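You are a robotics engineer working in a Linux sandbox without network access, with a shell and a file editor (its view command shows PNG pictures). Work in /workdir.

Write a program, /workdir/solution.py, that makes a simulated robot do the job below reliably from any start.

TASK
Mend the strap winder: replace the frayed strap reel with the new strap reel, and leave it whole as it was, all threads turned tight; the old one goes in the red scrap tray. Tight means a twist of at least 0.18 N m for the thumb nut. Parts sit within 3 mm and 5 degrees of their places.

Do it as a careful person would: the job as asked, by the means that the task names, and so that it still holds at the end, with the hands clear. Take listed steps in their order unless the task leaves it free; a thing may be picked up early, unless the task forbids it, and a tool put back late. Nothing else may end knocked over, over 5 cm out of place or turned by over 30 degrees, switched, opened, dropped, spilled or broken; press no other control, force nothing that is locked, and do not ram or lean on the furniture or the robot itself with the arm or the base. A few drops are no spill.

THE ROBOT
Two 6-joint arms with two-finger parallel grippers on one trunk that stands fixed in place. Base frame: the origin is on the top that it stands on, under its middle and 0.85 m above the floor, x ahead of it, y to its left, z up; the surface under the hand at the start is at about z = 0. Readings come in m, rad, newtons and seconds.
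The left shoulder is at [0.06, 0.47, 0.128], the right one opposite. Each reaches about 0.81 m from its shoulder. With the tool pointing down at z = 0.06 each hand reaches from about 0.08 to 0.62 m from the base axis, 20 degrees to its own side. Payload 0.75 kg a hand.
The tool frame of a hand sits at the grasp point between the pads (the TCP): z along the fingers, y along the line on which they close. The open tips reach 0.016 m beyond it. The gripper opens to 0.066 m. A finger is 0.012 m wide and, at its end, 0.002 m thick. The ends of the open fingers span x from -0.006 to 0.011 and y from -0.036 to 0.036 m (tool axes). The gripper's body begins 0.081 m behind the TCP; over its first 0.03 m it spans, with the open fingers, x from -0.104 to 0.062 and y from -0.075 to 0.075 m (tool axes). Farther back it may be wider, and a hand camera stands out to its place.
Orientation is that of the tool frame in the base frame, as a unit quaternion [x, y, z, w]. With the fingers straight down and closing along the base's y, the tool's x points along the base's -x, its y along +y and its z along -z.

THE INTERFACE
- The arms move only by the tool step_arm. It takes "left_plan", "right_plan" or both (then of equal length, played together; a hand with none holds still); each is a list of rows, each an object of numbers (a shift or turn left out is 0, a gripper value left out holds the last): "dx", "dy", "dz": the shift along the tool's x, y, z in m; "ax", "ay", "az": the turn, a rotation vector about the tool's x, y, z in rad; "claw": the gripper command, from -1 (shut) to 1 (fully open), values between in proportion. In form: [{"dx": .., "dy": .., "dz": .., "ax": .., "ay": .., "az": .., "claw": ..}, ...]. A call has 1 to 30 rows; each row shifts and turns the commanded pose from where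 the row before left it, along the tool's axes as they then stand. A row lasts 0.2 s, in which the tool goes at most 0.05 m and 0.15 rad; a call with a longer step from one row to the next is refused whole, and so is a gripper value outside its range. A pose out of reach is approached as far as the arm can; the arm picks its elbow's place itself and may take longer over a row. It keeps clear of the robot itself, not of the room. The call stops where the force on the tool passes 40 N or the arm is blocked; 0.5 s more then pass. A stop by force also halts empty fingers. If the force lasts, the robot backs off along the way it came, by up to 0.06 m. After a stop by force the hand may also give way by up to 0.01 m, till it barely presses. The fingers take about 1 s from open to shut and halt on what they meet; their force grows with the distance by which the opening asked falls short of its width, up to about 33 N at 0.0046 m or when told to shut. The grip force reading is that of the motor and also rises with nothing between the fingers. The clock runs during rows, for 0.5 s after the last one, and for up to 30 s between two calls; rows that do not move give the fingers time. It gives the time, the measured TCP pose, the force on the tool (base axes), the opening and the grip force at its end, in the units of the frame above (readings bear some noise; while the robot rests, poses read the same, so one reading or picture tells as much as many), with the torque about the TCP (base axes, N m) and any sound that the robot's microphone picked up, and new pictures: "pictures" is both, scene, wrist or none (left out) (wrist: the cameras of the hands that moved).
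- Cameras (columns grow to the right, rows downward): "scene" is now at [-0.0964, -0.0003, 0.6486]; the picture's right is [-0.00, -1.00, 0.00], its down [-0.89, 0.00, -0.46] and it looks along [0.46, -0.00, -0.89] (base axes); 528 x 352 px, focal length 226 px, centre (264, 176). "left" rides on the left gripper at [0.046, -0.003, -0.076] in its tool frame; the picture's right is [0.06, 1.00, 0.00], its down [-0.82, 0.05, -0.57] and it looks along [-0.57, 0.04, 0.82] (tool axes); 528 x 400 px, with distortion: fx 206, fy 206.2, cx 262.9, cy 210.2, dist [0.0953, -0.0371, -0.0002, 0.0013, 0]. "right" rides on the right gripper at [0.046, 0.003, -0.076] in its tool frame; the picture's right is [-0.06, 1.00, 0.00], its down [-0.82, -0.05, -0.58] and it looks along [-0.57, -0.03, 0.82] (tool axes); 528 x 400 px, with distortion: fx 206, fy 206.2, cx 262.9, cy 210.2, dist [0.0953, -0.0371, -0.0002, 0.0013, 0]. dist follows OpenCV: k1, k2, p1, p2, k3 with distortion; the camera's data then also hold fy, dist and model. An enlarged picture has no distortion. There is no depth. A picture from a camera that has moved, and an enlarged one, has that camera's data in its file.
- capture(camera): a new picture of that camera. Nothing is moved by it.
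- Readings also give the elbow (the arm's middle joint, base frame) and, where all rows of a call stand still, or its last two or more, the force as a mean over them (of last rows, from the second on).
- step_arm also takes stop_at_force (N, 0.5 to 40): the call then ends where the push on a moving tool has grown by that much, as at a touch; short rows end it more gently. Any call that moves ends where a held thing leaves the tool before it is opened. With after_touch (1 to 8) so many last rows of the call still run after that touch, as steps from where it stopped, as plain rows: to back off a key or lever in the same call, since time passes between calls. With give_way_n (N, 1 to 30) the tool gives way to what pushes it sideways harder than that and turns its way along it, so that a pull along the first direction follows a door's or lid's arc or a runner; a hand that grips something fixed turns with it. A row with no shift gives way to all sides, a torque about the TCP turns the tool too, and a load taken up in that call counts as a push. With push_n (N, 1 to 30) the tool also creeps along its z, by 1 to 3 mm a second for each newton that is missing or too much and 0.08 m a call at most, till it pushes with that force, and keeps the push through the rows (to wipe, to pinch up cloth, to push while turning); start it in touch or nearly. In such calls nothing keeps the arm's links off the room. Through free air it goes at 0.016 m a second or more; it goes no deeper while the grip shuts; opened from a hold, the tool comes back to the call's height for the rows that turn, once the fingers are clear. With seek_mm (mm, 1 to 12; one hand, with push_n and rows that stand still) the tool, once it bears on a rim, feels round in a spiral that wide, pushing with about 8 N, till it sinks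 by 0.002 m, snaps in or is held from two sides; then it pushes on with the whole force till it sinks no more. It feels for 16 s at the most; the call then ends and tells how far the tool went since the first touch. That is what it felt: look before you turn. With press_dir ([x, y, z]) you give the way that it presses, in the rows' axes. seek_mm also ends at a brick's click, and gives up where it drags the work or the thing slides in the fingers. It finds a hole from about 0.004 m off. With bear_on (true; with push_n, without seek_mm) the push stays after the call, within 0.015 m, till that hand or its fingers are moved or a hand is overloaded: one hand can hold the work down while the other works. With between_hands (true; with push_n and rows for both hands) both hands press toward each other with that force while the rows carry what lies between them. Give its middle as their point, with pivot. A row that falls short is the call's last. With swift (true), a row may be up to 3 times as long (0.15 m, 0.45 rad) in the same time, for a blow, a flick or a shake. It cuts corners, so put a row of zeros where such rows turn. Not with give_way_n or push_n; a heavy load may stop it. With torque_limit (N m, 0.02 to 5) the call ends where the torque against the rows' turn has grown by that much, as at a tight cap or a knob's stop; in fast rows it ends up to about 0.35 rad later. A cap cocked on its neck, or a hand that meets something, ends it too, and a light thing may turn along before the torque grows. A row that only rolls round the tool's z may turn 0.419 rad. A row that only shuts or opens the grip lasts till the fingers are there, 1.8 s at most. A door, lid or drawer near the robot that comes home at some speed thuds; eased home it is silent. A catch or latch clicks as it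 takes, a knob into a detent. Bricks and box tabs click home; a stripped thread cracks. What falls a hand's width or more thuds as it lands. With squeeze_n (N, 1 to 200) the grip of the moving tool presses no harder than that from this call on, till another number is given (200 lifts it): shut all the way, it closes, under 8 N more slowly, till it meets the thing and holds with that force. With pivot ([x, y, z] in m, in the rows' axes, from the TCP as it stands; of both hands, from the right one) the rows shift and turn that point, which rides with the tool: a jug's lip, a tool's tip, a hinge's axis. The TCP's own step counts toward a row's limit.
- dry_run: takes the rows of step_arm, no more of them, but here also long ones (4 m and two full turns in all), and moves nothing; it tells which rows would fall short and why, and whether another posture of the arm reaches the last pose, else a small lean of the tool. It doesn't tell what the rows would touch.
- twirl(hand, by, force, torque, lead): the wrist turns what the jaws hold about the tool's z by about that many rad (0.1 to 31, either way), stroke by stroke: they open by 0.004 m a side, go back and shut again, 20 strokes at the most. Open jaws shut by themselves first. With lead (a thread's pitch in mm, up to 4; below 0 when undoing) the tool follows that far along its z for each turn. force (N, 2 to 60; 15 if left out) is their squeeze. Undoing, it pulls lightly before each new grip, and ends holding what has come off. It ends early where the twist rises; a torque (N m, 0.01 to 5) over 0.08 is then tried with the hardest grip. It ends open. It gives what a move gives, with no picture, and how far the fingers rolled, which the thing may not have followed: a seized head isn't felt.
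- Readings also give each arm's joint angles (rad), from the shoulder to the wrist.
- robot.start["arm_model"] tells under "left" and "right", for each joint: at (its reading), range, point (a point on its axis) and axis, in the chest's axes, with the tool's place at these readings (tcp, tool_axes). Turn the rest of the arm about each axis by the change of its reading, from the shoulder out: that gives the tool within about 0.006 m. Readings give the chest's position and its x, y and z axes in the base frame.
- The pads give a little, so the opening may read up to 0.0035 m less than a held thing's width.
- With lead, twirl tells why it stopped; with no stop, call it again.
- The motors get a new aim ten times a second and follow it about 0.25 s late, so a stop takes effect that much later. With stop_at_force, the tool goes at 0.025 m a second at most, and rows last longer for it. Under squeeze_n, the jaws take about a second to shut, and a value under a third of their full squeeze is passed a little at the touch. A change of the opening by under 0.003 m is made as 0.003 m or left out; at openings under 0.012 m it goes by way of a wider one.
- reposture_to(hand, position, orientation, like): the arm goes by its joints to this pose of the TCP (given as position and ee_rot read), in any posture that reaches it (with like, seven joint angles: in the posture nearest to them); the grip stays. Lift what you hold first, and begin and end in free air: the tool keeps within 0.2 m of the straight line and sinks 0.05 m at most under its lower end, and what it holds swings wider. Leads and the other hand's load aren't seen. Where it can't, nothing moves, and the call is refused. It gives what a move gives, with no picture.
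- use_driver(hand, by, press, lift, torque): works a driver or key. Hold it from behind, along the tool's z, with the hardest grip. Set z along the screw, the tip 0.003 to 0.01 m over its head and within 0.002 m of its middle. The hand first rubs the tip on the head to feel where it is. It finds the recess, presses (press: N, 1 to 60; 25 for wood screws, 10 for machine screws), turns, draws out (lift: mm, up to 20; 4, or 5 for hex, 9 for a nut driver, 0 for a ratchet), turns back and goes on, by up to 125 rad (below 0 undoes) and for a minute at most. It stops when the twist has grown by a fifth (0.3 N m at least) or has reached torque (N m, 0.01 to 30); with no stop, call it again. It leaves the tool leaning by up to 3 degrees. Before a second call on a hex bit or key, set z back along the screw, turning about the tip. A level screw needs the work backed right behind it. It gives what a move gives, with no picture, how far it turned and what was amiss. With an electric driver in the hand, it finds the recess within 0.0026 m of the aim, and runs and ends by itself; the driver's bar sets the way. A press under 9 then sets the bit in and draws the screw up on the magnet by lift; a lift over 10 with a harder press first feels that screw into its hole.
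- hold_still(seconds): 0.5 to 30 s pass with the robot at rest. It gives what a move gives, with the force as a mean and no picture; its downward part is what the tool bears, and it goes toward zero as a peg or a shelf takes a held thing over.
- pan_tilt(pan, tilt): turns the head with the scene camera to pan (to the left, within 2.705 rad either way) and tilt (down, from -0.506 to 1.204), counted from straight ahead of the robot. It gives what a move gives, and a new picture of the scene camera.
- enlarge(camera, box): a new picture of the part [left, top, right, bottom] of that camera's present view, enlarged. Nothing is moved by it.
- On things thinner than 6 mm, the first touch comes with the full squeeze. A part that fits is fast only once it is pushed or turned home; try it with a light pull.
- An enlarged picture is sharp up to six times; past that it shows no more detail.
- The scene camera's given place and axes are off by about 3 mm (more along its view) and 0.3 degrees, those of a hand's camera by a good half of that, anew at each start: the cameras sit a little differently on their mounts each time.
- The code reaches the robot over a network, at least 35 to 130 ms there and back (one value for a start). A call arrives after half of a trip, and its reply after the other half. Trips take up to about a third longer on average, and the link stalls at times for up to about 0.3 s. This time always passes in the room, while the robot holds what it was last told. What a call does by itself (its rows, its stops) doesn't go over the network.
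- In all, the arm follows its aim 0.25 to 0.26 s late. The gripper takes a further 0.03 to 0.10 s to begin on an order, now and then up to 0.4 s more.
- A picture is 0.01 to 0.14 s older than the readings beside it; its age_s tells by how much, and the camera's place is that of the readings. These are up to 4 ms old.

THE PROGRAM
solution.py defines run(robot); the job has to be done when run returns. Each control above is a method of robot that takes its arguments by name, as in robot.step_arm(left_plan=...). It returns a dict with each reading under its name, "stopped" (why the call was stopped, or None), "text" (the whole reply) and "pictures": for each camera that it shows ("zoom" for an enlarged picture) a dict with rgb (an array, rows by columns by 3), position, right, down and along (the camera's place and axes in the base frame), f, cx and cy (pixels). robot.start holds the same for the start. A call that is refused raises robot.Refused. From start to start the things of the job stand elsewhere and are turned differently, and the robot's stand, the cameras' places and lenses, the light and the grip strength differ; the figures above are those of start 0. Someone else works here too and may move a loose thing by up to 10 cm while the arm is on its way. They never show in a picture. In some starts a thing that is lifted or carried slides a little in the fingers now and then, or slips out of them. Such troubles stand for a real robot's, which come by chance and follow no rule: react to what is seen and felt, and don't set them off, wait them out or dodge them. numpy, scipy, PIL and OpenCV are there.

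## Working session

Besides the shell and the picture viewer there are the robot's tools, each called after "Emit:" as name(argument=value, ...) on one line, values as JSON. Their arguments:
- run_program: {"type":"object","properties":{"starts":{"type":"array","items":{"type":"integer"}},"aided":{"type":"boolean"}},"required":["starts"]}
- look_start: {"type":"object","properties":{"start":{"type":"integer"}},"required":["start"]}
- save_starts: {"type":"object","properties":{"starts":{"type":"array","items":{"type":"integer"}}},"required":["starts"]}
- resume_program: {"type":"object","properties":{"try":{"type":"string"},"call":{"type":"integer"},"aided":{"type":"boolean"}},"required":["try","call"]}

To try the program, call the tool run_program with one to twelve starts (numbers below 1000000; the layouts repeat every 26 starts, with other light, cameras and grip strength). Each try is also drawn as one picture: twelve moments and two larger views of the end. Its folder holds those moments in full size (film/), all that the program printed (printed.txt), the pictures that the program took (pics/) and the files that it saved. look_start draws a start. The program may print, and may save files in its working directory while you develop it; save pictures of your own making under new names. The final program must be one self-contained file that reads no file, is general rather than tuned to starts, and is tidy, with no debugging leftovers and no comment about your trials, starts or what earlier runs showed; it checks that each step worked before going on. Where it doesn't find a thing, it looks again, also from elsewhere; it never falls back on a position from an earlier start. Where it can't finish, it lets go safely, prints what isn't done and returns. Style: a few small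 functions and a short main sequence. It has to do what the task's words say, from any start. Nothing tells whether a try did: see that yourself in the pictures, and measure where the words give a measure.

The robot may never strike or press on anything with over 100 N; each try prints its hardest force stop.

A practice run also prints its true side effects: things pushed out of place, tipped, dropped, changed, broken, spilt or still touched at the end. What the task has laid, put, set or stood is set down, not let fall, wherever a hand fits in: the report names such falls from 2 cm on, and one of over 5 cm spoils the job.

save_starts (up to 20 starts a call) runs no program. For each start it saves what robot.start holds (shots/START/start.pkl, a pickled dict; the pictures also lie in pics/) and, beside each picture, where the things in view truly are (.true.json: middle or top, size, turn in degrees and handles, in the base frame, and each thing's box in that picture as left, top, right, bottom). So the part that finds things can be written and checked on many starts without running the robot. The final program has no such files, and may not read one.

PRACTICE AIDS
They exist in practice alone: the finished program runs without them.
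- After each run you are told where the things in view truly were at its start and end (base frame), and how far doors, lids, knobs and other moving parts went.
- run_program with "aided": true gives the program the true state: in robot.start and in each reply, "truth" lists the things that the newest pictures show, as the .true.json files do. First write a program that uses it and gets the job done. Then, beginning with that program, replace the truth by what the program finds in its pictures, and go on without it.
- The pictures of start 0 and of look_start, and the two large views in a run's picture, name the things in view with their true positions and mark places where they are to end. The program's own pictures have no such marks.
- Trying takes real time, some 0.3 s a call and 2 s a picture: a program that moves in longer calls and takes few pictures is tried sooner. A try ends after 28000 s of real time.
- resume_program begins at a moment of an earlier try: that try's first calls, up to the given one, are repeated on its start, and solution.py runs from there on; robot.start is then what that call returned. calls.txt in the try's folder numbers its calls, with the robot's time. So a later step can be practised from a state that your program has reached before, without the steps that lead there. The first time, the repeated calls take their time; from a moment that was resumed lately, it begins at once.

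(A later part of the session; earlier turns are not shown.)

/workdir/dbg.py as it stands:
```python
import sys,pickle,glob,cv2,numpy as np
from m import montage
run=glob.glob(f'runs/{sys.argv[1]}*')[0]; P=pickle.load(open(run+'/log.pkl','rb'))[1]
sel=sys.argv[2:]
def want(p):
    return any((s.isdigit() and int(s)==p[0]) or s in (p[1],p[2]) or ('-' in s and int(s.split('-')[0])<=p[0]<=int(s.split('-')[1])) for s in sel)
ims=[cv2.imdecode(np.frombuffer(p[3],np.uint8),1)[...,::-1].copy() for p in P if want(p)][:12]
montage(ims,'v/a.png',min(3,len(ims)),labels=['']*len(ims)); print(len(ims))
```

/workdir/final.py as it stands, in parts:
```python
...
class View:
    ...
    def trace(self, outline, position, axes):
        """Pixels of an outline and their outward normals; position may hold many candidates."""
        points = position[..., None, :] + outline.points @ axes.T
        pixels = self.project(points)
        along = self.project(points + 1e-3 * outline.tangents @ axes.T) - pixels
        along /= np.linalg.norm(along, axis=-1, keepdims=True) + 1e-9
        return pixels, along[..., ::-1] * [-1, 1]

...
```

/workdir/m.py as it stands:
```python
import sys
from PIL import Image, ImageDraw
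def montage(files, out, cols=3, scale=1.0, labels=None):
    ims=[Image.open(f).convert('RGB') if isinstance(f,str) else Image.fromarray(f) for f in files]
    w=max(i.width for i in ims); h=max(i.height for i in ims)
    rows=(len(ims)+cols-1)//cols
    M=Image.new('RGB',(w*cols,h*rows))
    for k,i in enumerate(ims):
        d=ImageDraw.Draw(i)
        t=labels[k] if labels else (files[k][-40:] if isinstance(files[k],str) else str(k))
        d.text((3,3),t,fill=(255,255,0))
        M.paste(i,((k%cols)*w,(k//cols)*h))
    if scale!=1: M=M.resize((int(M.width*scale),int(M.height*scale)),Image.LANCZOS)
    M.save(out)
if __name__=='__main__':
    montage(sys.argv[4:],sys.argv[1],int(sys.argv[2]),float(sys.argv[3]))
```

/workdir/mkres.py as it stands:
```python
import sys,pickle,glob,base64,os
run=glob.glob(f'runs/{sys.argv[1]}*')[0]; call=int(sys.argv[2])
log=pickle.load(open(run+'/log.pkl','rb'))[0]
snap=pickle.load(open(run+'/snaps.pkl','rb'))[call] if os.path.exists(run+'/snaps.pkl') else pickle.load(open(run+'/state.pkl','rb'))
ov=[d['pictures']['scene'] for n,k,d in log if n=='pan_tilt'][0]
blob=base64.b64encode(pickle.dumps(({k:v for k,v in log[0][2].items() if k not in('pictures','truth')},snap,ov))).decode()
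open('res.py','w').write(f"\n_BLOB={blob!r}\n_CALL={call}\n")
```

Emit:
run_program(starts=[16,3,7,1], aided=true)

```text
start 16: the program ran to its end; ended at 451 s after 295 calls; force stops 0; side effects: none; picture: runs/018_start16/film.png
truly, at the start (base frame, m): new strap reel middle [0.36, -0.204, 0.027], turned -36.0 degrees; winder cover middle [0.363, -0.03, 0.056], turned -90.0 degrees; thumb nut middle [0.363, -0.011, 0.076], turned -90.0 degrees; red scrap tray top [0.395, 0.17, 0.013], turned -90.0 degrees; stain spray trigger middle [0.503, 0.153, 0.183], turned to -0.0 degrees (shut 0.0, open 18.0); scrap tray middle [0.395, 0.17, 0.02], turned -90.0 degrees; winder case middle [0.363, -0.03, 0.045], turned -90.0 degrees; stain spray middle [0.535, 0.158, 0.118], turned -170.0 degrees; winder board middle [0.333, -0.03, 0.012], turned -90.0 degrees; rechargeable battery middle [0.498, -0.16, 0.025], turned -90.0 degrees; rechargeable battery middle [0.498, -0.22, 0.025], turned -90.0 degrees; rechargeable battery middle [0.51, -0.19, 0.025], turned -90.0 degrees; rechargeable battery middle [0.51, -0.13, 0.025], turned -90.0 degrees; grater drum middle [0.38, -0.43, 0.135], turned to 0.0 degrees (shut 0.0, open 360.0); soap flaker crank middle [0.293, -0.43, 0.098], turned to 0.0 degrees (shut 0.0, open 360.0); sprayer pump handle middle [0.63, 0.02, 0.241], slid to 0.0 (shut 0.0, open 0.09)
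truly, at the end (base frame, m): new strap reel middle [0.363, -0.011, 0.031], turned -38.0 degrees; winder cover middle [0.363, -0.03, 0.056], turned -90.0 degrees; thumb nut middle [0.364, -0.01, 0.076], turned 32.0 degrees; frayed strap reel middle [0.396, 0.17, 0.031], turned -88.0 degrees; red scrap tray top [0.395, 0.17, 0.013], turned -90.0 degrees; soap flaker crank middle [0.293, -0.43, 0.098], turned to 0.0 degrees (shut 0.0, open 360.0); grater drum middle [0.38, -0.43, 0.135], turned to 0.0 degrees (shut 0.0, open 360.0); flake drawer middle [0.371, -0.43, 0.027], slid to 0.0 (shut 0.0, open 0.08); scrubbing brush middle [0.27, 0.57, 0.019], turned -70.0 degrees; strap winder leaflet middle [0.474, 0.478, 0.133], turned -90.0 degrees; scrap tray middle [0.395, 0.17, 0.02], turned -90.0 degrees; stain spray trigger middle [0.503, 0.153, 0.183], turned to -0.0 degrees (shut 0.0, open 18.0); rechargeable battery middle [0.498, -0.22, 0.025], turned -90.0 degrees; rechargeable battery middle [0.51, -0.19, 0.025], turned -90.0 degrees; rechargeable battery middle [0.498, -0.16, 0.025], turned -90.0 degrees; winder case middle [0.364, -0.029, 0.045], turned -90.0 degrees
truly, parts that move: stain spray trigger turns from 0 (shut) to 18 (open) degrees: -0 at the start, -0 to -0 on the way, -0 at the end; grater drum turns from 0 (shut) to 360 (open) degrees: 0 at the start, 0 to 0 on the way, 0 at the end; soap flaker crank turns from 0 (shut) to 360 (open) degrees: 0 at the start, 0 to 0 on the way, 0 at the end; sprayer pump handle slides from 0 (shut) to 90 (open) mm: 0 at the start, 0 to 0 on the way, 0 at the end; flake drawer slides from 0 (shut) to 80 (open) mm: 0 at the start, 0 to 0 on the way, 0 at the end; sprayer trigger button slides from 0 (shut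) to 4 (open) mm: -0 at the start, -0 to -0 on the way, -0 at the end; first charger contact slides from 0 (shut) to 4 (open) mm: -0 at the start, -0 to -0 on the way, -0 at the end; charger lid turns from 0 (shut) to 100 (open) degrees: -0 at the start, -0 to -0 on the way, -0 at the end
The winder is mended.

start 3: the program ran to its end; ended at 103 s after 53 calls; force stops 0; side effects: none; picture: runs/018_start3/film.png
truly, at the start (base frame, m): new strap reel middle [0.333, -0.198, 0.027], turned -43.0 degrees; winder cover middle [0.363, -0.03, 0.056], turned -90.0 degrees; thumb nut middle [0.363, -0.011, 0.076], turned -90.0 degrees; red scrap tray top [0.395, 0.17, 0.013], turned -90.0 degrees; stain spray trigger middle [0.503, 0.153, 0.183], turned to -0.0 degrees (shut 0.0, open 18.0); winder case middle [0.363, -0.03, 0.045], turned -90.0 degrees; winder board middle [0.333, -0.03, 0.012], turned -90.0 degrees; scrap tray middle [0.395, 0.17, 0.02], turned -90.0 degrees; stain spray middle [0.535, 0.158, 0.118], turned -170.0 degrees; rechargeable battery middle [0.498, -0.16, 0.025], turned -90.0 degrees; rechargeable battery middle [0.51, -0.13, 0.025], turned -90.0 degrees; rechargeable battery middle [0.498, -0.22, 0.025], turned -90.0 degrees; rechargeable battery middle [0.51, -0.19, 0.025], turned -90.0 degrees; sprayer pump handle middle [0.63, 0.02, 0.241], slid to 0.0 (shut 0.0, open 0.09); soap flaker crank middle [0.293, -0.43, 0.098], turned to 0.0 degrees (shut 0.0, open 360.0); sprayer trigger button middle [0.63, -0.038, 0.21], slid to -0.0 (shut 0.0, open 0.004)
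truly, at the end (base frame, m): new strap reel middle [0.333, -0.198, 0.027], turned -43.0 degrees; winder cover middle [0.362, -0.031, 0.056], turned -89.0 degrees; thumb nut middle [0.363, -0.011, 0.083], turned 37.0 degrees; red scrap tray top [0.395, 0.17, 0.013], turned -90.0 degrees; soap flaker crank middle [0.293, -0.43, 0.098], turned to 0.0 degrees (shut 0.0, open 360.0); grater drum middle [0.38, -0.43, 0.135], turned to 0.0 degrees (shut 0.0, open 360.0); flake drawer middle [0.371, -0.43, 0.027], slid to 0.0 (shut 0.0, open 0.08); scrubbing brush middle [0.27, 0.57, 0.019], turned -70.0 degrees; strap winder leaflet middle [0.474, 0.478, 0.133], turned -90.0 degrees; scrap tray middle [0.395, 0.17, 0.02], turned -90.0 degrees; stain spray trigger middle [0.503, 0.153, 0.183], turned to -0.0 degrees (shut 0.0, open 18.0); rechargeable battery middle [0.498, -0.22, 0.025], turned -90.0 degrees; rechargeable battery middle [0.51, -0.19, 0.025], turned -90.0 degrees; rechargeable battery middle [0.498, -0.16, 0.025], turned -90.0 degrees; winder case middle [0.363, -0.031, 0.045], turned -89.0 degrees; winder board middle [0.333, -0.03, 0.012], turned -90.0 degrees
truly, parts that move: stain spray trigger turns from 0 (shut) to 18 (open) degrees: -0 at the start, -0 to -0 on the way, -0 at the end; sprayer pump handle slides from 0 (shut) to 90 (open) mm: 0 at the start, 0 to 0 on the way, 0 at the end; soap flaker crank turns from 0 (shut) to 360 (open) degrees: 0 at the start, 0 to 0 on the way, 0 at the end; sprayer trigger button slides from 0 (shut) to 4 (open) mm: -0 at the start, -0 to -0 on the way, -0 at the end; flake drawer slides from 0 (shut) to 80 (open) mm: 0 at the start, 0 to 0 on the way, 0 at the end; grater drum turns from 0 (shut) to 360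 (open) degrees: 0 at the start, 0 to 0 on the way, 0 at the end
Stopped: a place is out of reach.
Not done: take off nut, take off cover, scrap old reel, fit new reel, fit cover, fit and tighten nut

start 7: the program ran to its end; ended at 892 s after 615 calls; force stops 1, the hardest at 40 N; side effects: none; picture: runs/018_start7/film.png
truly, at the start (base frame, m): new strap reel middle [0.4, -0.281, 0.027], turned -158.0 degrees; winder cover middle [0.363, -0.13, 0.056], turned -90.0 degrees; thumb nut middle [0.363, -0.111, 0.076], turned -90.0 degrees; red scrap tray top [0.395, 0.07, 0.013], turned -90.0 degrees; stain spray trigger middle [0.503, 0.053, 0.183], turned to -0.0 degrees (shut 0.0, open 18.0); scrap tray middle [0.395, 0.07, 0.02], turned -90.0 degrees; winder case middle [0.363, -0.13, 0.045], turned -90.0 degrees; winder board middle [0.333, -0.13, 0.012], turned -90.0 degrees; rechargeable battery middle [0.498, -0.26, 0.025], turned -90.0 degrees; stain spray middle [0.535, 0.058, 0.118], turned -170.0 degrees; rechargeable battery middle [0.498, -0.32, 0.025], turned -90.0 degrees; rechargeable battery middle [0.51, -0.23, 0.025], turned -90.0 degrees; rechargeable battery middle [0.51, -0.29, 0.025], turned -90.0 degrees; grater drum middle [0.38, -0.53, 0.135], turned to 0.0 degrees (shut 0.0, open 360.0); sprayer trigger button middle [0.63, -0.138, 0.21], slid to -0.0 (shut 0.0, open 0.004); soap flaker crank middle [0.293, -0.53, 0.098], turned to 0.0 degrees (shut 0.0, open 360.0)
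truly, at the end (base frame, m): winder cover middle [0.363, -0.13, 0.063], turned -89.0 degrees; thumb nut middle [0.366, -0.11, 0.083], turned -34.0 degrees; frayed strap reel middle [0.395, 0.073, 0.031], turned -90.0 degrees; red scrap tray top [0.395, 0.07, 0.013], turned -90.0 degrees; soap flaker crank middle [0.293, -0.53, 0.098], turned to 0.0 degrees (shut 0.0, open 360.0); scrubbing brush middle [0.27, 0.47, 0.019], turned -70.0 degrees; strap winder leaflet middle [0.474, 0.378, 0.133], turned -90.0 degrees; flake drawer middle [0.371, -0.53, 0.027], slid to 0.0 (shut 0.0, open 0.08); water pitcher middle [0.286, 0.64, 0.085], turned -125.0 degrees; winder case middle [0.362, -0.13, 0.052], turned -89.0 degrees; winder board middle [0.333, -0.13, 0.012], turned -90.0 degrees; rechargeable battery middle [0.498, -0.32, 0.025], turned -90.0 degrees; rechargeable battery middle [0.498, -0.26, 0.025], turned -90.0 degrees; rechargeable battery middle [0.51, -0.29, 0.025], turned -90.0 degrees; rechargeable battery middle [0.51, -0.23, 0.025], turned -90.0 degrees; scrap tray middle [0.395, 0.07, 0.02], turned -90.0 degrees
truly, parts that move: stain spray trigger turns from 0 (shut) to 18 (open) degrees: -0 at the start, -0 to -0 on the way, -0 at the end; grater drum turns from 0 (shut) to 360 (open) degrees: 0 at the start, 0 to 0 on the way, 0 at the end; sprayer trigger button slides from 0 (shut) to 4 (open) mm: -0 at the start, -0 to -0 on the way, -0 at the end; soap flaker crank turns from 0 (shut) to 360 (open) degrees: 0 at the start, 0 to 0 on the way, 0 at the end; sprayer pump handle slides from 0 (shut) to 90 (open) mm: 0 at the start, 0 to 0 on the way, 0 at the end; flake drawer slides from 0 (shut) to 80 (open) mm: 0 at the start, 0 to 0 on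 the way, 0 at the end; charger lid turns from 0 (shut) to 100 (open) degrees: -0 at the start, -0 to -0 on the way, -0 at the end; fourth charger contact slides from 0 (shut) to 4 (open) mm: -0 at the start, -0 to -0 on the way, -0 at the end
Trying again: the new reel is not on its seat.
Trying again: the thumb nut is not on its seat.
Trying again: the right hand met something on its way.
Trying again: the thumb nut is not between the fingers.
Trying again: the thumb nut could not be gripped.
Trying again: the thumb nut was not found.
Stopped: the thumb nut could not be put in its place.
Not done: fit and tighten nut

start 1: the program ran to its end; ended at 515 s after 343 calls; force stops 0; side effects: none; picture: runs/018_start1/film.png
truly, at the start (base frame, m): new strap reel middle [0.36, -0.307, 0.027], turned 139.0 degrees; winder cover middle [0.313, -0.08, 0.056], turned -90.0 degrees; thumb nut middle [0.313, -0.061, 0.076], turned -90.0 degrees; red scrap tray top [0.345, 0.12, 0.013], turned -90.0 degrees; stain spray trigger middle [0.453, 0.103, 0.183], turned to -0.0 degrees (shut 0.0, open 18.0); stain spray middle [0.485, 0.108, 0.118], turned -170.0 degrees; scrap tray middle [0.345, 0.12, 0.02], turned -90.0 degrees; sprayer pump handle middle [0.58, -0.03, 0.241], slid to 0.0 (shut 0.0, open 0.09); winder case middle [0.313, -0.08, 0.045], turned -90.0 degrees; winder board middle [0.283, -0.08, 0.012], turned -90.0 degrees; rechargeable battery middle [0.448, -0.21, 0.025], turned -90.0 degrees; rechargeable battery middle [0.46, -0.18, 0.025], turned -90.0 degrees; rechargeable battery middle [0.448, -0.27, 0.025], turned -90.0 degrees; rechargeable battery middle [0.46, -0.24, 0.025], turned -90.0 degrees; sprayer trigger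 button middle [0.58, -0.088, 0.21], slid to -0.0 (shut 0.0, open 0.004); pressure sprayer middle [0.58, -0.037, 0.105], turned 90.0 degrees
truly, at the end (base frame, m): winder cover middle [0.312, -0.081, 0.056], turned -90.0 degrees; thumb nut middle [0.312, -0.062, 0.076], turned -27.0 degrees; frayed strap reel middle [0.345, 0.119, 0.031], turned -90.0 degrees; red scrap tray top [0.345, 0.12, 0.013], turned -90.0 degrees; soap flaker crank middle [0.243, -0.48, 0.098], turned to 0.0 degrees (shut 0.0, open 360.0); flake drawer middle [0.321, -0.48, 0.027], slid to 0.0 (shut 0.0, open 0.08); scrubbing brush middle [0.22, 0.52, 0.019], turned -70.0 degrees; strap winder leaflet middle [0.424, 0.428, 0.133], turned -90.0 degrees; rechargeable battery middle [0.448, -0.27, 0.025], turned -90.0 degrees; rechargeable battery middle [0.46, -0.24, 0.025], turned -90.0 degrees; scrap tray middle [0.345, 0.12, 0.02], turned -90.0 degrees; rechargeable battery middle [0.448, -0.21, 0.025], turned -90.0 degrees; stain spray trigger middle [0.453, 0.103, 0.183], turned to -0.0 degrees (shut 0.0, open 18.0); winder case middle [0.312, -0.081, 0.045], turned -90.0 degrees; winder board middle [0.283, -0.08, 0.012], turned -90.0 degrees; water pitcher middle [0.236, 0.69, 0.085], turned -125.0 degrees
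truly, parts that move: stain spray trigger turns from 0 (shut) to 18 (open) degrees: -0 at the start, -0 to -0 on the way, -0 at the end; sprayer pump handle slides from 0 (shut) to 90 (open) mm: 0 at the start, 0 to 0 on the way, 0 at the end; sprayer trigger button slides from 0 (shut) to 4 (open) mm: -0 at the start, -0 to -0 on the way, -0 at the end; grater drum turns from 0 (shut) to 360 (open) degrees: 0 at the start, 0 to 0 on the way, 0 at the end; soap flaker crank turns from 0 (shut) to 360 (open) degrees: 0 at the start, 0 to 0 on the way, 0 at the end; flake drawer slides from 0 (shut) to 80 (open) mm: 0 at the start, 0 to 0 on the way, 0 at the end; charger lid turns from 0 (shut) to 100 (open) degrees: -0 at the start, -0 to -0 on the way, -0 at the end; fourth charger contact slides from 0 (shut) to 4 (open) mm: -0 at the start, -0 to -0 on the way, -0 at the end
The winder is mended.
```

```bash
cd /workdir && tail -n 22 runs/018_start3/trace.txt | cut -c1-170; echo; grep -n "PRINT\|STOP\|TEXT\|FAIL\|^ *[0-9]* *[0-9.]* [a-z_]* *$" runs/018_start7/trace.txt | grep -v "torque grew" | cut -c1-200 | head -30
```

```text
  35   68.0     roll 5.7 went 5.684 Mz 0.0 at [367.  -16.6  93.1] F [1.  2.9 0.8] gap 0.0507
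  36   69.2     shut 0.033 30.4 Mz 0.07 at [366.6 -16.6  93.2]
  37   72.5     roll -5.7 went -5.686 Mz -0.06 at [365.6 -15.9  94.8] F [ 0.1  0.6 -2.2] gap 0.033
  39   76.8     roll 5.702 went 5.688 Mz 0.01 at [367.  -16.3  94.3] F [-0.5  2.  -0.6] gap 0.051
  40   78.0     shut 0.0328 30.1 Mz 0.05 at [366.8 -16.   93.8]
  41   81.5     roll -5.7 went -5.694 Mz 0.0 at [365.8 -16.   94.4] F [1.3 2.3 2.2] gap 0.0328
  42   82.4     pick  right thumb nut
  43   84.0       mv r [365.9 -15.9 137. ] err [-0.7 -1.3 -4.5] [-0.3  0.1  0.1] F [-2.2 -3.5 -2. ] gap 0.0507
  44   90.5       mv r [367.2 -13.9 137. ] err [-0.4 -0.4  7.2] [ 0.6 -0.8  0.2] F [-3.4 -5.4 -0.5] gap 0.0507
  45   90.5       see align CLOSED_CASE q1.00 s0.78 at [366.3 -14.5   9.1] d [-0.9 -0.7  0.1] rot [-0.   0.1  0.6] true [363. -12.   9.] y-89.0 t0 
  45   90.5       see sight NUT q0.92 s1.00 at [368.3 -13.7  73.7] d [ 1.1  0.2 -0.3] rot [ 0.5 -0.5  6.5] true [363. -11.  74.] y37.0 t0 
  47   93.8       mv r [370.8 -13.7 118.7] err [-0.2  1.2 -0.9] [-0.1  0.1  0.1] F [-2.3 -2.4  0.1] gap 0.0549
  48   93.8       see align CLOSED_CASE q1.00 s0.75 at [367.3 -14.1   8.6] d [ 0.1 -0.3 -0.4] rot [ 0.   0.1 -0. ] true [363. -12.   9.] y-89.0 t0 
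  48   93.8       see sight NUT q0.96 s1.00 at [368.2 -13.6  74.3] d [-0.1  0.2  0.6] rot [-0.  -0.4  6.9] true [363. -11.  74.] y37.0 t0 
  49   95.7       mv r [370.7 -13.5  95.3] err [-1.  -0.6 -6. ] [-0.7  0.3  0.2] F [2.2 3.4 1. ] gap 0.0549
  49   95.7       mv r [370.7 -13.5  95.3] err [-1.  -0.6 -6. ] [-0.7  0.3  0.2] F [2.2 3.4 1. ] gap 0.0549
  49   95.7 PRINT Stopped: a place is out of reach.
  49   95.7 withdraw  right
  51   98.0   mv r [369.8 -14.2 137. ] err [-0.9 -0.6  3.8] [0.1 0.  0.1] F [-5.5 -6.2 -1.6] gap 0.0549
  52  102.0   mv r [ 200. -350.  250.] err [-3.9 -0.7  1.3] [ 1.  -0.8 -0.2] F [1.6 2.4 1.8] gap 0.0549
  52  102.0 withdraw  left
  53  102.8 PRINT Not done: take off nut, take off cover, scrap old reel, fit new reel, fit cover, fit and tighten nut

1:   0    0.0 survey 
17:  12   16.7 take_off_nut 
76:  70  124.5 take_off_cover 
104:  92  156.3 scrap_old_reel 
167: 141  229.2 fit_new_reel 
263: 225  339.1       see align OPEN_CASE q0.64 s0.54 at [ 352.1 -114.3    8.5] d [-7.4  0.1 -0.5] rot [-0.4 -0.1  0.1] true [ 363. -111.    9.] y-90.0 t0 FAIL
274: 235  351.9       see align OPEN_CASE q0.54 s0.49 at [ 361.4 -114.3    9.3] d [2.  0.1 0.3] rot [ 0.1  0.1 -0.1] true [ 363. -111.    9.] y-90.0 t0 FAIL
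285: 245  364.9       see align OPEN_CASE q0.53 s0.49 at [ 359.4 -114.3    9.4] d [-0.1  0.1  0.4] rot [ 0.4  0.1 -0.1] true [ 363. -111.    9.] y-90.0 t0 FAIL
329: 271  407.5   PRINT Trying again: the new reel is not on its seat.
351: 287  426.0       see align OPEN_CASE q0.45 s0.56 at [ 351.9 -106.     4.9] d [-7.6  8.4 -4.1] rot [-0.  -0.8  1.3] true [ 364. -111.    9.] y-90.0 t0 FAIL
397: 314  472.3 fit_cover 
439: 345  515.9 fit_and_tighten_nut 
596: 492  741.7   PRINT Trying again: the thumb nut is not on its seat.
618: 508  760.6       see align CLOSED_CASE q0.64 s0.61 at [ 354.4 -106.    12.4] d [-5.   8.4  3.4] rot [ 0.1  0.7 -0.3] true [ 360. -111.   28.] y-90.0 t1 FAIL
637: 525  782.7       see align CLOSED_CASE q0.64 s0.60 at [ 353.3 -106.7    9.8] d [-6.1  7.8  0.8] rot [ 0.1  1.7 -0.2] true [ 356. -102.   29.] y-90.0 t2 FAIL
647: 536  798.4     STOP stopped in row 3 (right hand): the held thing left the tool; the commanded pose is now the measured one
653: 541  806.7       STOP stopped in row 6 (right hand): the force on the tool passed its limit at 40 N (the readings are from after the stop); the commanded pose is now the me
655: 541  806.7   PRINT Trying again: the right hand met something on its way.
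680: 560  829.2       see align CLOSED_CASE q0.62 s0.67 at [ 355.7 -106.6   12.2] d [-3.8  7.9  3.2] rot [ 0.1  0.3 -0.5] true [ 356. -114.   40.] y-86.0 t9 FAIL
698: 577  852.3   PRINT Trying again: the thumb nut is not between the fingers.
703: 580  855.7     see sight NUT q0.50 s0.87 at [ 349.5 -114.7   68.8] d [-9.9 -0.2 -5.1] rot [-4.  -2.6 21.3] true [ 366. -110.   74.] y-34.0 t8 FAIL
707: 583  857.9     see sight NUT q0.12 s1.00 at [ 411.1 -100.8    9.3] d [-5.3 25.   0.3] rot [0.  0.  0.8] true [ 366. -110.   74.] y-34.0 t8 FAIL
711: 586  859.6     see sight NUT q0.15 s1.00 at [ 416.8 -119.6   11.4] d [0.8 6.3 2.4] rot [-0.  -0.   1.4] true [ 366. -110.   74.] y-34.0 t8 FAIL
713: 587  859.6       see find NUT q0.63 s1.00 at [ 416.2 -125.6    9. ] d [0.2 0.2 0. ] rot [-0.  0.  0.] true [ 366. -110.   74.] y-34.0 t8 FAIL
717: 591  867.9     see sight NUT q0.41 s0.32 at [ 451.4 -102.6   10.9] d [35.3 23.5  1.9] rot [-0.  -0.  -0.7] true [ 366. -110.   74.] y-34.0 t8 FAIL
720: 592  867.9   PRINT Trying again: the thumb nut could not be gripped.
723: 594  869.6     see sight NUT q0.12 s1.00 at [417.1 -95.1   8.8] d [ 0.8 30.9 -0.2] rot [-0.  -0.1  0.4] true [ 366. -110.   74.] y-34.0 t8 FAIL
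727: 597  871.4     see sight NUT q0.35 s0.34 at [452.1 -91.   10.6] d [35.9 34.9  1.6] rot [0.1 0.  1.3] true [ 366. -110.   74.] y-34.0 t8 FAIL
731: 600  873.1     see sight NUT q0.16 s1.00 at [414.4 -96.9  16.6] d [-1.5 28.9  7.6] rot [ 0.  -0.1  0.6] true [ 366. -110.   74.] y-34.0 t8 FAIL
735: 603  874.8     see sight NUT q0.34 s0.35 at [451.3 -93.   13.8] d [35.2 33.1  4.8] rot [0.1 0.1 1. ] true [ 366. -110.   74.] y-34.0 t8 FAIL
```

```bash
cd /workdir && sed -n '167,225p' runs/018_start7/trace.txt | cut -c1-150
```

```text
 141  229.2 fit_new_reel 
 141  229.2   pick  right new reel
 142  232.0     mv r [ 396.9 -285.4  137. ] err [-3.   2.3 -5.7] [-0.4  0.9  0.1] F [-3.6 -1.4 -1. ] gap 0.0514
 143  232.0     see sight NEW_REEL q1.00 s1.00 at [ 399.5 -282.4    9. ] d [ 2.6  3.1 -0. ] rot [ 0.4 -1.5  0. ] true [ 400. -281.    9.] y-158.0 t0 
 145  234.8     mv r [ 402.  -282.4   73. ] err [ 3.  -2.1  0.8] [ 0.1  0.2 -0.2] F [0.3 0.2 2.4] gap 0.0514
 146  234.8     see sight NEW_REEL q0.99 s0.89 at [ 399.5 -282.9    8.4] d [-0.  -0.6 -0.6] rot [-0.2 -0.  -0. ] true [ 400. -281.    9.] y-158.0 t0 
 147  236.8     mv r [ 402.  -283.    48.4] err [ 1.2 -0.1  1.3] [ 0.1 -0.  -0.1] F [ 0.3 -0.1  2.7] gap 0.0514
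 148  238.1     shut 0.0293 33.2 Mz -0.05 at [ 402.7 -283.2   48.8]
 148  238.1   fit  right
 148  238.1     slip_over_stud  right
 148  238.1       carry right [ 359.5 -114.4   80.5] 
 149  240.5         mv r [ 402.7 -283.2  137. ] err [-4.5  0.1 -4.9] [-0.3  0.6  0.2] F [ 0.  1. -4.] gap 0.0293
 150  242.8         mv r [ 362.7 -114.7  137. ] err [ 0.5 -0.9 -1.6] [-0.6 -0.3  0.3] F [-3.  -3.5 -2.4] gap 0.0293
 151  242.8         see inspect NEW_REEL q0.83 s0.68 at [ 360.2 -116.2   94.8] d [ 0.1 -0.4 -0.2] rot [ 0.2 -1.8  0. ] true [ 363. -113.   95.] y-159.
 152  244.3       mv r [ 363.9 -114.1  151. ] err [-0.1  1.9  0.4] [-0.  -0.1  0.1] F [-4.1 -4.8 -2.8] gap 0.0293
 153  246.1       mv r [ 363.9 -114.1  139.4] err [-0.3  1.4  1.2] [-0.  -0.2 -0. ] F [0.2 1.2 0.1] gap 0.0293
 154  247.9       mv r [ 363.9 -114.1  128.6] err [0.5 0.3 0.5] [ 0.3 -0.2  0.1] F [-0.2  0.  -0.2] gap 0.0293
 155  249.0       mv r [ 363.9 -114.1  127. ] err [-0.  -0.4  0.7] [ 0.2 -0.1  0.1] F [ 0.2  0.5 -0.1] gap 0.0293
 156  249.0       see inspect NEW_REEL q0.88 s0.68 at [ 359.3 -114.4   87.2] d [-0.2  0.2  0. ] rot [0. 0. 0.] true [ 362. -112.   87.] y-159.0 t0 
 156  249.0       see align OPEN_CASE q0.67 s0.52 at [ 352.5 -114.4    7.2] d [-7.   0.  -1.8] rot [-3.1 -0.4  0.4] true [ 363. -112.    9.] y-90.0 t0
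 157  250.4       mv r [ 365.5 -117.4  129.2] err [ 0.4 -1.6 -2.9] [-0.5  0.4 -0.1] F [ 1.   0.4 -1.6] gap 0.0293
 158  251.4       mv r [ 364.8 -116.8  126.3] err [-0.5 -1.1  0.1] [ 0.4  0.3 -0.1] F [-1.8 -1.3 -1.1] gap 0.0293
 159  252.4       mv r [ 364.8 -116.8  126.4] err [ 0.  -0.1 -0.1] [ 0.2 -0.1 -0. ] F [ 0.  -0.2 -1.7] gap 0.0293
 160  254.7       touch at [ 366.4 -114.7  122.7] load [ 361.5 -111.9   82.4] F [2.6 1.6 8.9]
 161  256.3       mv r [ 364.1 -114.3  150.9] err [-0.4 -2.8 -3.9] [-0.4  0.3 -0.2] F [-3.3 -4.5 -4.1] gap 0.0291
 162  258.1       mv r [ 364.1 -114.3  135. ] err [-1.4  0.9 -1.6] [ 0.3  0.  -0.1] F [ 0.1  0.5 -0.7] gap 0.0291
 163  259.6       mv r [ 364.1 -114.3  126.9] err [0.4 1.2 0.9] [ 0.4 -0.6  0. ] F [ 0.1 -0.3 -0.8] gap 0.0291
 164  259.6       see inspect NEW_REEL q0.83 s0.68 at [ 360.5 -113.3   87.3] d [ 0.3 -0.3  0. ] rot [-0.1  0.  -0. ] true [ 356. -105.   86.] y-159.0 
 164  259.6       see align OPEN_CASE q0.87 s0.42 at [ 365.2 -115.     7.4] d [ 5.7 -0.6 -1.6] rot [ 0.2  0.9 -0. ] true [ 363. -112.    9.] y-90.0 t0
 165  261.0       mv r [ 361.9 -113.7  129.4] err [-0.3 -0.5 -0.4] [ 0.2 -0.3  0.2] F [0.2 0.4 0.1] gap 0.0291
 166  262.1       mv r [ 362.4 -114.2  129. ] err [-0.6  0.1 -0.2] [0. 0. 0.] F [-0.7 -0.8 -0.9] gap 0.0291
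 167  263.1       mv r [ 362.4 -114.2  128.8] err [-0.1  0.6  0. ] [ 0.1 -0.1  0. ] F [ 0.3  2.1 -0.6] gap 0.0291
 168  264.1       mv r [ 362.5 -114.2  128.8] err [ 0.4 -0.2 -0.1] [-0.2 -0.2 -0. ] F [-1.  -0.3 -1.1] gap 0.0291
 169  266.3       touch at [ 363.5 -114.   123.5] load [ 360.8 -114.2   82.9] F [0.8 1.  3. ]
 170  267.9       mv r [ 363.8 -114.1  150.9] err [-0.5  0.  -4.1] [-0.5  0.4  0.3] F [-4.1 -4.5 -3.3] gap 0.0291
 171  269.5       mv r [ 363.8 -114.1  134.9] err [ 1.9 -0.6  2.6] [-0.3  0.   0. ] F [ 0.3  0.8 -0.3] gap 0.0291
 172  271.1       mv r [ 363.8 -114.1  126.9] err [ 0.4 -1.1 -3.2] [-0.1  0.1 -0.4] F [ 0.7 -0.1 -0.7] gap 0.0291
 173  271.1       see inspect NEW_REEL q0.85 s0.68 at [ 359.5 -115.2   83.1] d [-0.3  0.3 -0.3] rot [ 0.1  0.  -0. ] true [ 363. -108.   80.] y-159.0 
 173  271.1       see align OPEN_CASE q0.78 s0.50 at [ 359.7 -114.1    9.5] d [0.2 0.3 0.5] rot [ 0.2 -0.3  0.2] true [ 363. -112.    9.] y-90.0 t0 
 174  272.5       mv r [ 365.4 -114.3  123.2] err [-0.4 -0.6 -0.9] [-0.1 -0.1  0.1] F [ 0.4 -0.4  1.7] gap 0.0291
 175  273.6       mv r [ 365.4 -114.2  122.3] err [-0.2 -0.7 -0.1] [0. 0. 0.] F [ 0.  -1.4  1.7] gap 0.0291
 176  274.6       mv r [ 365.4 -114.2  122.2] err [-0.2 -0.7 -0.1] [-0.  -0.  -0.1] F [ 0.1 -0.9  5.4] gap 0.0291
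 177  275.6       mv r [ 365.4 -114.2  122.1] err [-0.1 -0.7  0. ] [ 0.1 -0.  -0. ] F [ 0.1 -1.9  4.9] gap 0.0291
 178  277.8       touch at [ 365.2 -114.8  122.1] load [ 360.4 -115.    81.4] F [ 0.  -1.5  4.4]
 179  279.5       mv r [ 364.1 -114.2  151.2] err [ 1.5  0.5 -3.3] [0.2 0.3 0.1] F [ 0.5  1.1 -3.4] gap 0.0291
 180  281.3       mv r [ 364.1 -114.2  135.9] err [-0.   1.8  2.3] [0.5 0.  0.1] F [ 4.   4.5 -1.6] gap 0.0291
 181  282.9       mv r [ 364.1 -114.2  127.2] err [-0.1  0.1 -1.1] [ 0.2 -0.4 -0. ] F [ 4.2  5.  -0.7] gap 0.0291
 182  282.9       see inspect NEW_REEL q0.83 s0.68 at [ 359.5 -114.5   85.7] d [-0.2 -0.2  0.3] rot [ 0. -0.  0.] true [ 362. -108.   83.] y-158.0 t3 
 182  282.9       see align OPEN_CASE q0.72 s0.49 at [ 361.3 -114.1    9.1] d [1.9 0.3 0.1] rot [-0.2 -0.1 -0. ] true [ 363. -111.    9.] y-90.0 t0 
 183  284.3       mv r [ 363.  -114.4  126. ] err [-0.7 -0.5  0.1] [0. 0. 0.] F [ 3.8  4.5 -1.3] gap 0.0291
 184  285.4       mv r [ 362.9 -114.4  126.1] err [-0.8 -0.5  0. ] [0. 0. 0.] F [ 3.   3.9 -0.7] gap 0.0291
 185  286.4       mv r [ 362.9 -114.4  126.1] err [ 0.6  0.3 -0.8] [ 0.3 -0.4 -0.5] F [ 2.5  1.5 -2.5] gap 0.0291
 186  287.4       mv r [ 362.9 -114.5  125.3] err [0.6 0.3 0.1] [0. 0. 0.] F [ 2.4  3.8 -1.6] gap 0.0291
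 187  289.6       touch at [ 363.  -114.7  123. ] load [ 358.9 -114.3   82.6] F [4.  3.2 2.9]
 188  291.2       mv r [ 364.3 -114.   150.9] err [-0.4 -0.4 -4.1] [-0.7  0.1  0.2] F [-2.8 -3.8 -3. ] gap 0.0291
 189  292.9       mv r [ 364.3 -114.   134.8] err [-1.1  2.1 -2.1] [0.1 0.3 0.3] F [ 1.2  2.4 -0.5] gap 0.0291
 190  294.3       mv r [ 364.3 -114.   126.9] err [ 0.3 -0.5  0.8] [-0.4  0.1 -0. ] F [ 1.3  2.1 -0.4] gap 0.0291
 191  294.3       see inspect NEW_REEL q0.86 s0.68 at [ 360.2 -114.9   87.2] d [ 0.5  0.3 -0.1] rot [-0.1 -0.1  0. ] true [ 365. -107.   85.] y-159.0 
 191  294.3       see align OPEN_CASE q0.71 s0.54 at [ 351.3 -114.3    8.3] d [-8.2  0.2 -0.7] rot [-0.2 -0.2  0. ] true [ 363. -111.    9.] y-90.0 t0
```

```bash
cd /workdir && sed -i "s|glob.glob(f'runs/{sys.argv\[1\]}\*')\[0\]|sorted(glob.glob(f'runs/{sys.argv[1]}*'))[0]|" dbg.py mkres.py && python3 dbg.py 018_start7 150-200
```

```text
12
```

View /workdir/v/a.png

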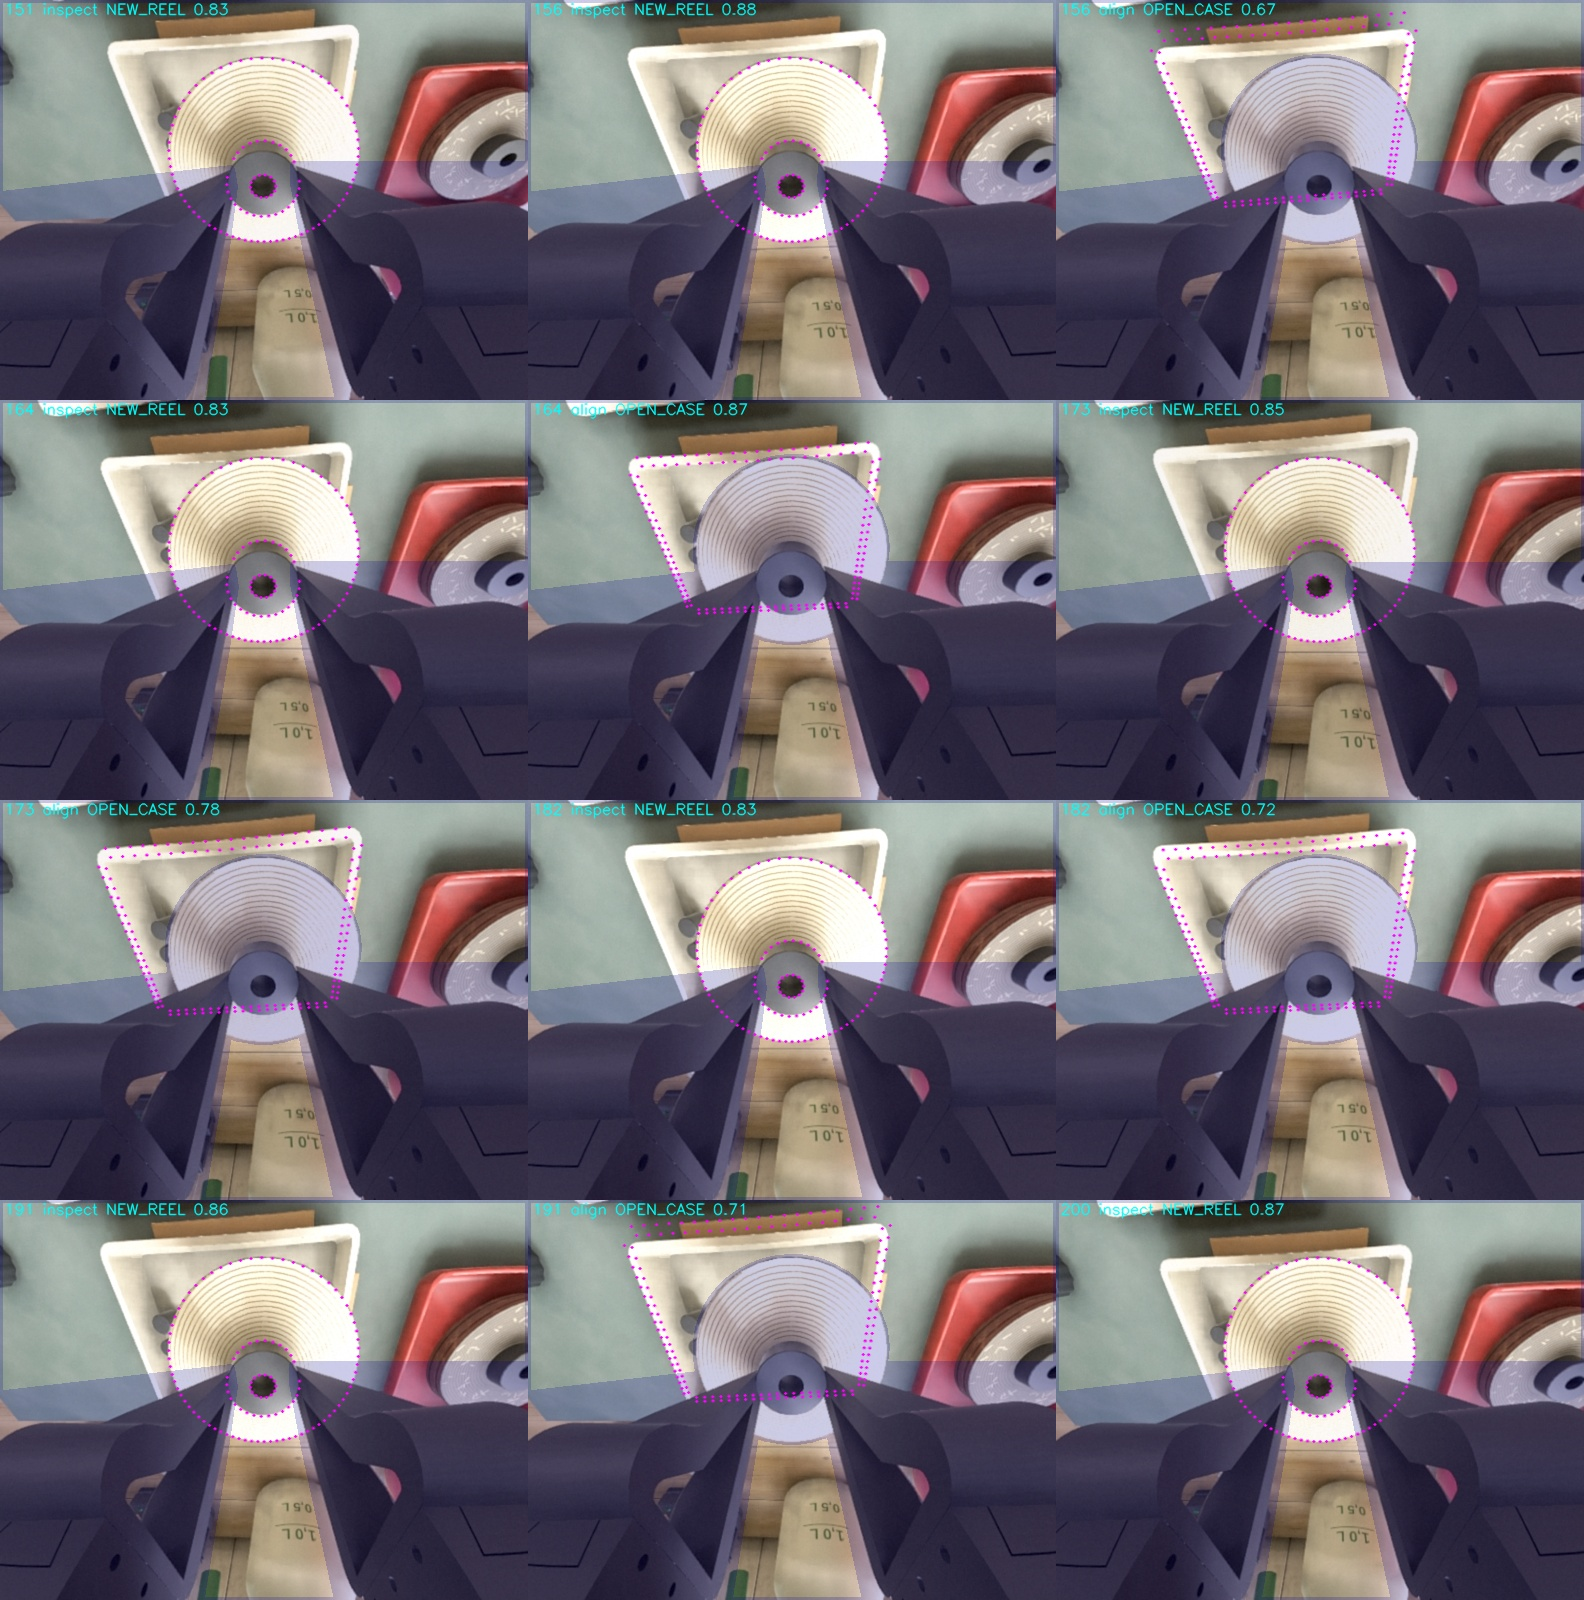

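```bash
cd /workdir && cat > sm.sh <<'E'
#!/bin/bash
# short summary of traces
for d in "$@"; do echo "== $d"; grep -h "PRINT\|STOP\|TEXT\|FAIL\|touch\|->\|Error" $d/trace.txt | grep -v "torque grew" | sed 's/  */ /g; s/touch at \[[^]]*\] load/T/' | cut -c1-${W:-130}; done
E
chmod +x sm.sh; ./sm.sh runs/018_start16 runs/018_start1; sed -n '326,352p;590,597p' runs/018_start7/trace.txt | cut -c1-160
```

```text
== runs/018_start16
 66 115.8 T [149.1 -6.4 -0.7] F [ 1.1 -0.3 3.4]
 66 115.8 -> -0.7
 85 143.8 T [ 224.4 -127.7 9.4] F [1.1 0.4 6.2]
 85 143.8 -> 0.4
 107 173.2 T [234.7 -11.9 8.8] F [-0.6 1.2 1. ]
 107 173.2 -> -0.2
 133 211.0 T [399.7 171.1 14. ] F [ 1.7 -2.2 2.8]
 133 211.0 -> 1.0
 157 243.2 T [365.9 -12.6 63.4] F [ 5.2 7.7 -0.7]
 159 247.2 T [367.4 -12.6 63.4] F [1.4 2.7 2.5]
 159 247.2 -> 50.4
 161 251.1 T [365.8 -12.6 52.8] F [-0.1 -0.4 -0.3]
 161 251.1 -> 39.8
 165 258.1 T [365. -14.3 13.3] F [1.9 1.6 3.5]
 165 258.1 -> 0.3
 189 288.8 T [367. -11.3 69.3] F [3.5 2.8 4.6]
 192 293.9 T [364.9 -13.2 44.8] F [2.3 0.9 9.5]
 192 293.9 -> -0.2
 215 323.2 T [367.5 -9.7 79.5] F [1.6 3.8 8.3]
 224 334.2 T [364.5 -11.9 79.2] F [1.4 2.3 2.3]
 234 346.6 T [366.4 -13.4 73.5] F [2.7 3.5 8.8]
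 290 443.7 -> 402.5
 295 451.3 PRINT The winder is mended.
== runs/018_start1
 68 118.9 T [203.7 47.8 9.6] F [0.7 0.7 3.6]
 68 118.9 -> 0.6
 92 152.0 T [ 175.3 -182.7 8.6] F [1.6 1.3 0.9]
 92 152.0 -> -0.4
 113 181.8 T [188.3 -66.7 9.2] F [1.3 0.8 5.1]
 113 181.8 -> 0.2
 141 221.8 T [350.1 122. 13.8] F [-0.7 1.5 5.4]
 141 221.8 -> 0.8
 164 253.6 T [314.5 -60. 81. ] F [3.3 1.6 5.3]
 173 264.6 T [315. -59. 76.] F [0.8 0.5 0.3]
 179 274.9 T [313.8 -60.7 14. ] F [ 0.8 -1.6 2.2]
 179 274.9 -> 1.0
 203 306.3 T [316.3 -59.7 74.6] F [-0.2 -0.2 0.8]
 207 313.1 T [314.1 -61. 44.6] F [1.6 1.2 3.8]
 207 313.1 -> -0.4
 216 322.5 see sight NUT q0.03 s1.00 at [200.2 38.5 17.5] d [-0.8 -7.4 6.8] rot [ 0.1 0.3 -2.8] true [235. 106. 9.] y41.0 t0 FAIL
 219 325.9 see sight NUT q0.32 s1.00 at [233.4 68.4 17.7] d [32.3 22.5 6.9] rot [-11. 1.5 -11.2] true [235. 106. 9.] y41.0 t0 FAIL
 241 352.3 T [314.4 -59.6 79.9] F [0.4 0.1 6. ]
 246 359.9 T [315.2 -60.4 78.7] F [ 0. -0.8 3.5]
 255 371.3 T [315.1 -58.6 79.3] F [ 0.7 -0.4 6.3]
 263 381.1 T [313.7 -59.4 83.6] F [1.4 2.2 1.1]
 272 392.4 T [315.2 -57.8 79.7] F [0.8 0. 4.8]
 281 403.8 T [315.1 -61.2 74. ] F [0.1 1.9 2. ]
 338 507.9 -> 317.5
 343 515.2 PRINT The winder is mended.
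 270  407.5       mv r [ 360.6 -106.   137. ] err [-19.3  21.9   9. ] [ 2.9 -1.1  2.4] F [ 0.  -1.5 -2.7] gap 0.0512
 270  407.5     check_seat  right new reel
 271  407.5       see sight NEW_REEL q0.82 s0.86 at [ 359.5 -114.4   20.6] d [-2.4  2.   4.8] rot [-3.3  0.7 -0. ] true [ 363. -110.   18.] y147.0 t5 
 271  407.5   PRINT Trying again: the new reel is not on its seat.
 271  407.5   pick  right new reel
 272  409.0     mv r [ 359.5 -114.4  137. ] err [-2.5  2.4  1.1] [0.3 0.1 0.3] F [2.8 4.1 0.3] gap 0.0512
 273  409.0     see align OPEN_CASE q0.82 s0.75 at [ 359.2 -115.3   16.4] d [-0.3 -0.8  7.4] rot [-2.1  0.6 -0.5] true [ 363. -109.   15.] y-90.0 t5 
 273  409.0     see sight NEW_REEL q0.89 s1.00 at [ 360.1 -113.8   13.4] d [ 0.6  0.7 -7.2] rot [ 2.4 -1.2  0.1] true [ 363. -110.   18.] y147.0 t5 
 275  411.9     mv r [ 362.6 -113.8   77.4] err [1.4 1.  2.6] [ 0.5 -0.   0.3] F [-0.4  0.3  1.7] gap 0.0512
 276  411.9     see align OPEN_CASE q0.89 s0.68 at [ 359.6 -118.8    7.8] d [ 0.1 -4.3 -1.2] rot [-0.3 -0.  -0.4] true [ 363. -109.   15.] y-90.0 t5 
 276  411.9     see sight NEW_REEL q0.88 s0.89 at [ 359.7 -113.8   13.5] d [-0.3 -0.   0.1] rot [0.3 0.5 0. ] true [ 363. -110.   18.] y147.0 t5 
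 277  414.1     mv r [ 362.2 -113.8   53.5] err [-0.7 -0.4  1.6] [ 0.1 -0.1  0.1] F [0.6 0.6 1.5] gap 0.0512
 278  415.3     shut 0.0305 32.9 Mz 0.07 at [ 362.6 -115.5   54.1]
 278  415.3   fit  right
 278  415.3     slip_over_stud  right
 278  415.3       carry right [ 359.5 -114.4   80.5] 
 279  417.6         mv r [ 362.6 -115.5  137. ] err [-0.1 -1.2 -9. ] [-0.8  0.7 -0.5] F [-0.3  0.1 -3.7] gap 0.0307
 280  418.6         mv r [ 362.6 -115.5  137. ] err [-0.7 -0.5 -0.5] [ 0.2  0.1 -0.3] F [-0.2  1.  -3.5] gap 0.0307
 281  419.6         mv r [ 362.3 -116.2  137. ] err [0.5 0.2 1.5] [ 0.3 -0.4  0.1] F [ 0.   1.3 -4. ] gap 0.0307
 282  419.6         see inspect NEW_REEL q0.86 s0.70 at [ 361.8 -115.1   97.3] d [ 1.6 -1.2 -0.6] rot [ 1.7 -1.9 -0. ] true [ 365. -109.  101.] y148.0 t4 
 283  421.1       mv r [ 362.1 -113.8  151.7] err [-0.3  0.1  5.7] [ 0.5 -0.1  0.4] F [-3.  -4.5 -3.3] gap 0.0307
 284  422.8       mv r [ 362.1 -113.8  145.4] err [0.8 0.5 1.6] [ 0.6 -0.5 -0.3] F [0.4 0.5 0.7] gap 0.0307
 285  424.6       mv r [ 362.1 -113.8  135. ] err [-0.1  0.7 -1. ] [0.4 0.1 0. ] F [ 0.2 -0.3  0.4] gap 0.0307
 286  426.0       mv r [ 362.1 -113.8  127.7] err [-0.5  0.2 -0.9] [0.3 0.1 0.1] F [ 0.3  0.1 -0.3] gap 0.0307
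 287  426.0       see inspect NEW_REEL q0.92 s0.69 at [ 358.8 -114.1   85.5] d [-0.1 -0.1 -0.1] rot [-0.3  0.1  0. ] true [ 363. -108.   90.] y148.0 t6 
 287  426.0       see align OPEN_CASE q0.45 s0.56 at [ 351.9 -106.     4.9] d [-7.6  8.4 -4.1] rot [-0.  -0.8  1.3] true [ 364. -111.    9.] y-90.0 t0 FAIL
 288  427.7       mv r [ 362.2 -113.9  126.8] err [ 0.8 -1.9 -2.2] [-0.8 -0.2  0.1] F [-1.6 -1.4 -0.9] gap 0.0307
 489  738.9       roll 0.03 went 0.026 Mz 0.51 at [ 359.7 -114.1   85.3] F [-0.2 -1.3 -0.2] gap 0.0323
 490  739.9       -> 445.0
 491  741.7     mv r [ 360.  -114.3  137. ] err [ 0.8 -0.3 -4.6] [-0.4  0.2 -1.4] F [-0.1  0.4 -2.3] gap 0.0504
 491  741.7     check_seat  right thumb nut
 492  741.7       see align CLOSED_CASE q1.00 s0.72 at [ 357.9 -115.2    8.8] d [-1.6 -0.7 -0.2] rot [-0.1 -0.   0.6] true [ 362. -111.    9.] y-90.0 t0 
 492  741.7       see sight NUT q0.76 s1.00 at [ 365.3 -113.7   68.4] d [5.9 0.7 1.4] rot [ 7.7 -8.5 -3.5] true [ 362. -111.   67.] y-33.0 t0 
 492  741.7   PRINT Trying again: the thumb nut is not on its seat.
 492  741.7   pick  right thumb nut
```

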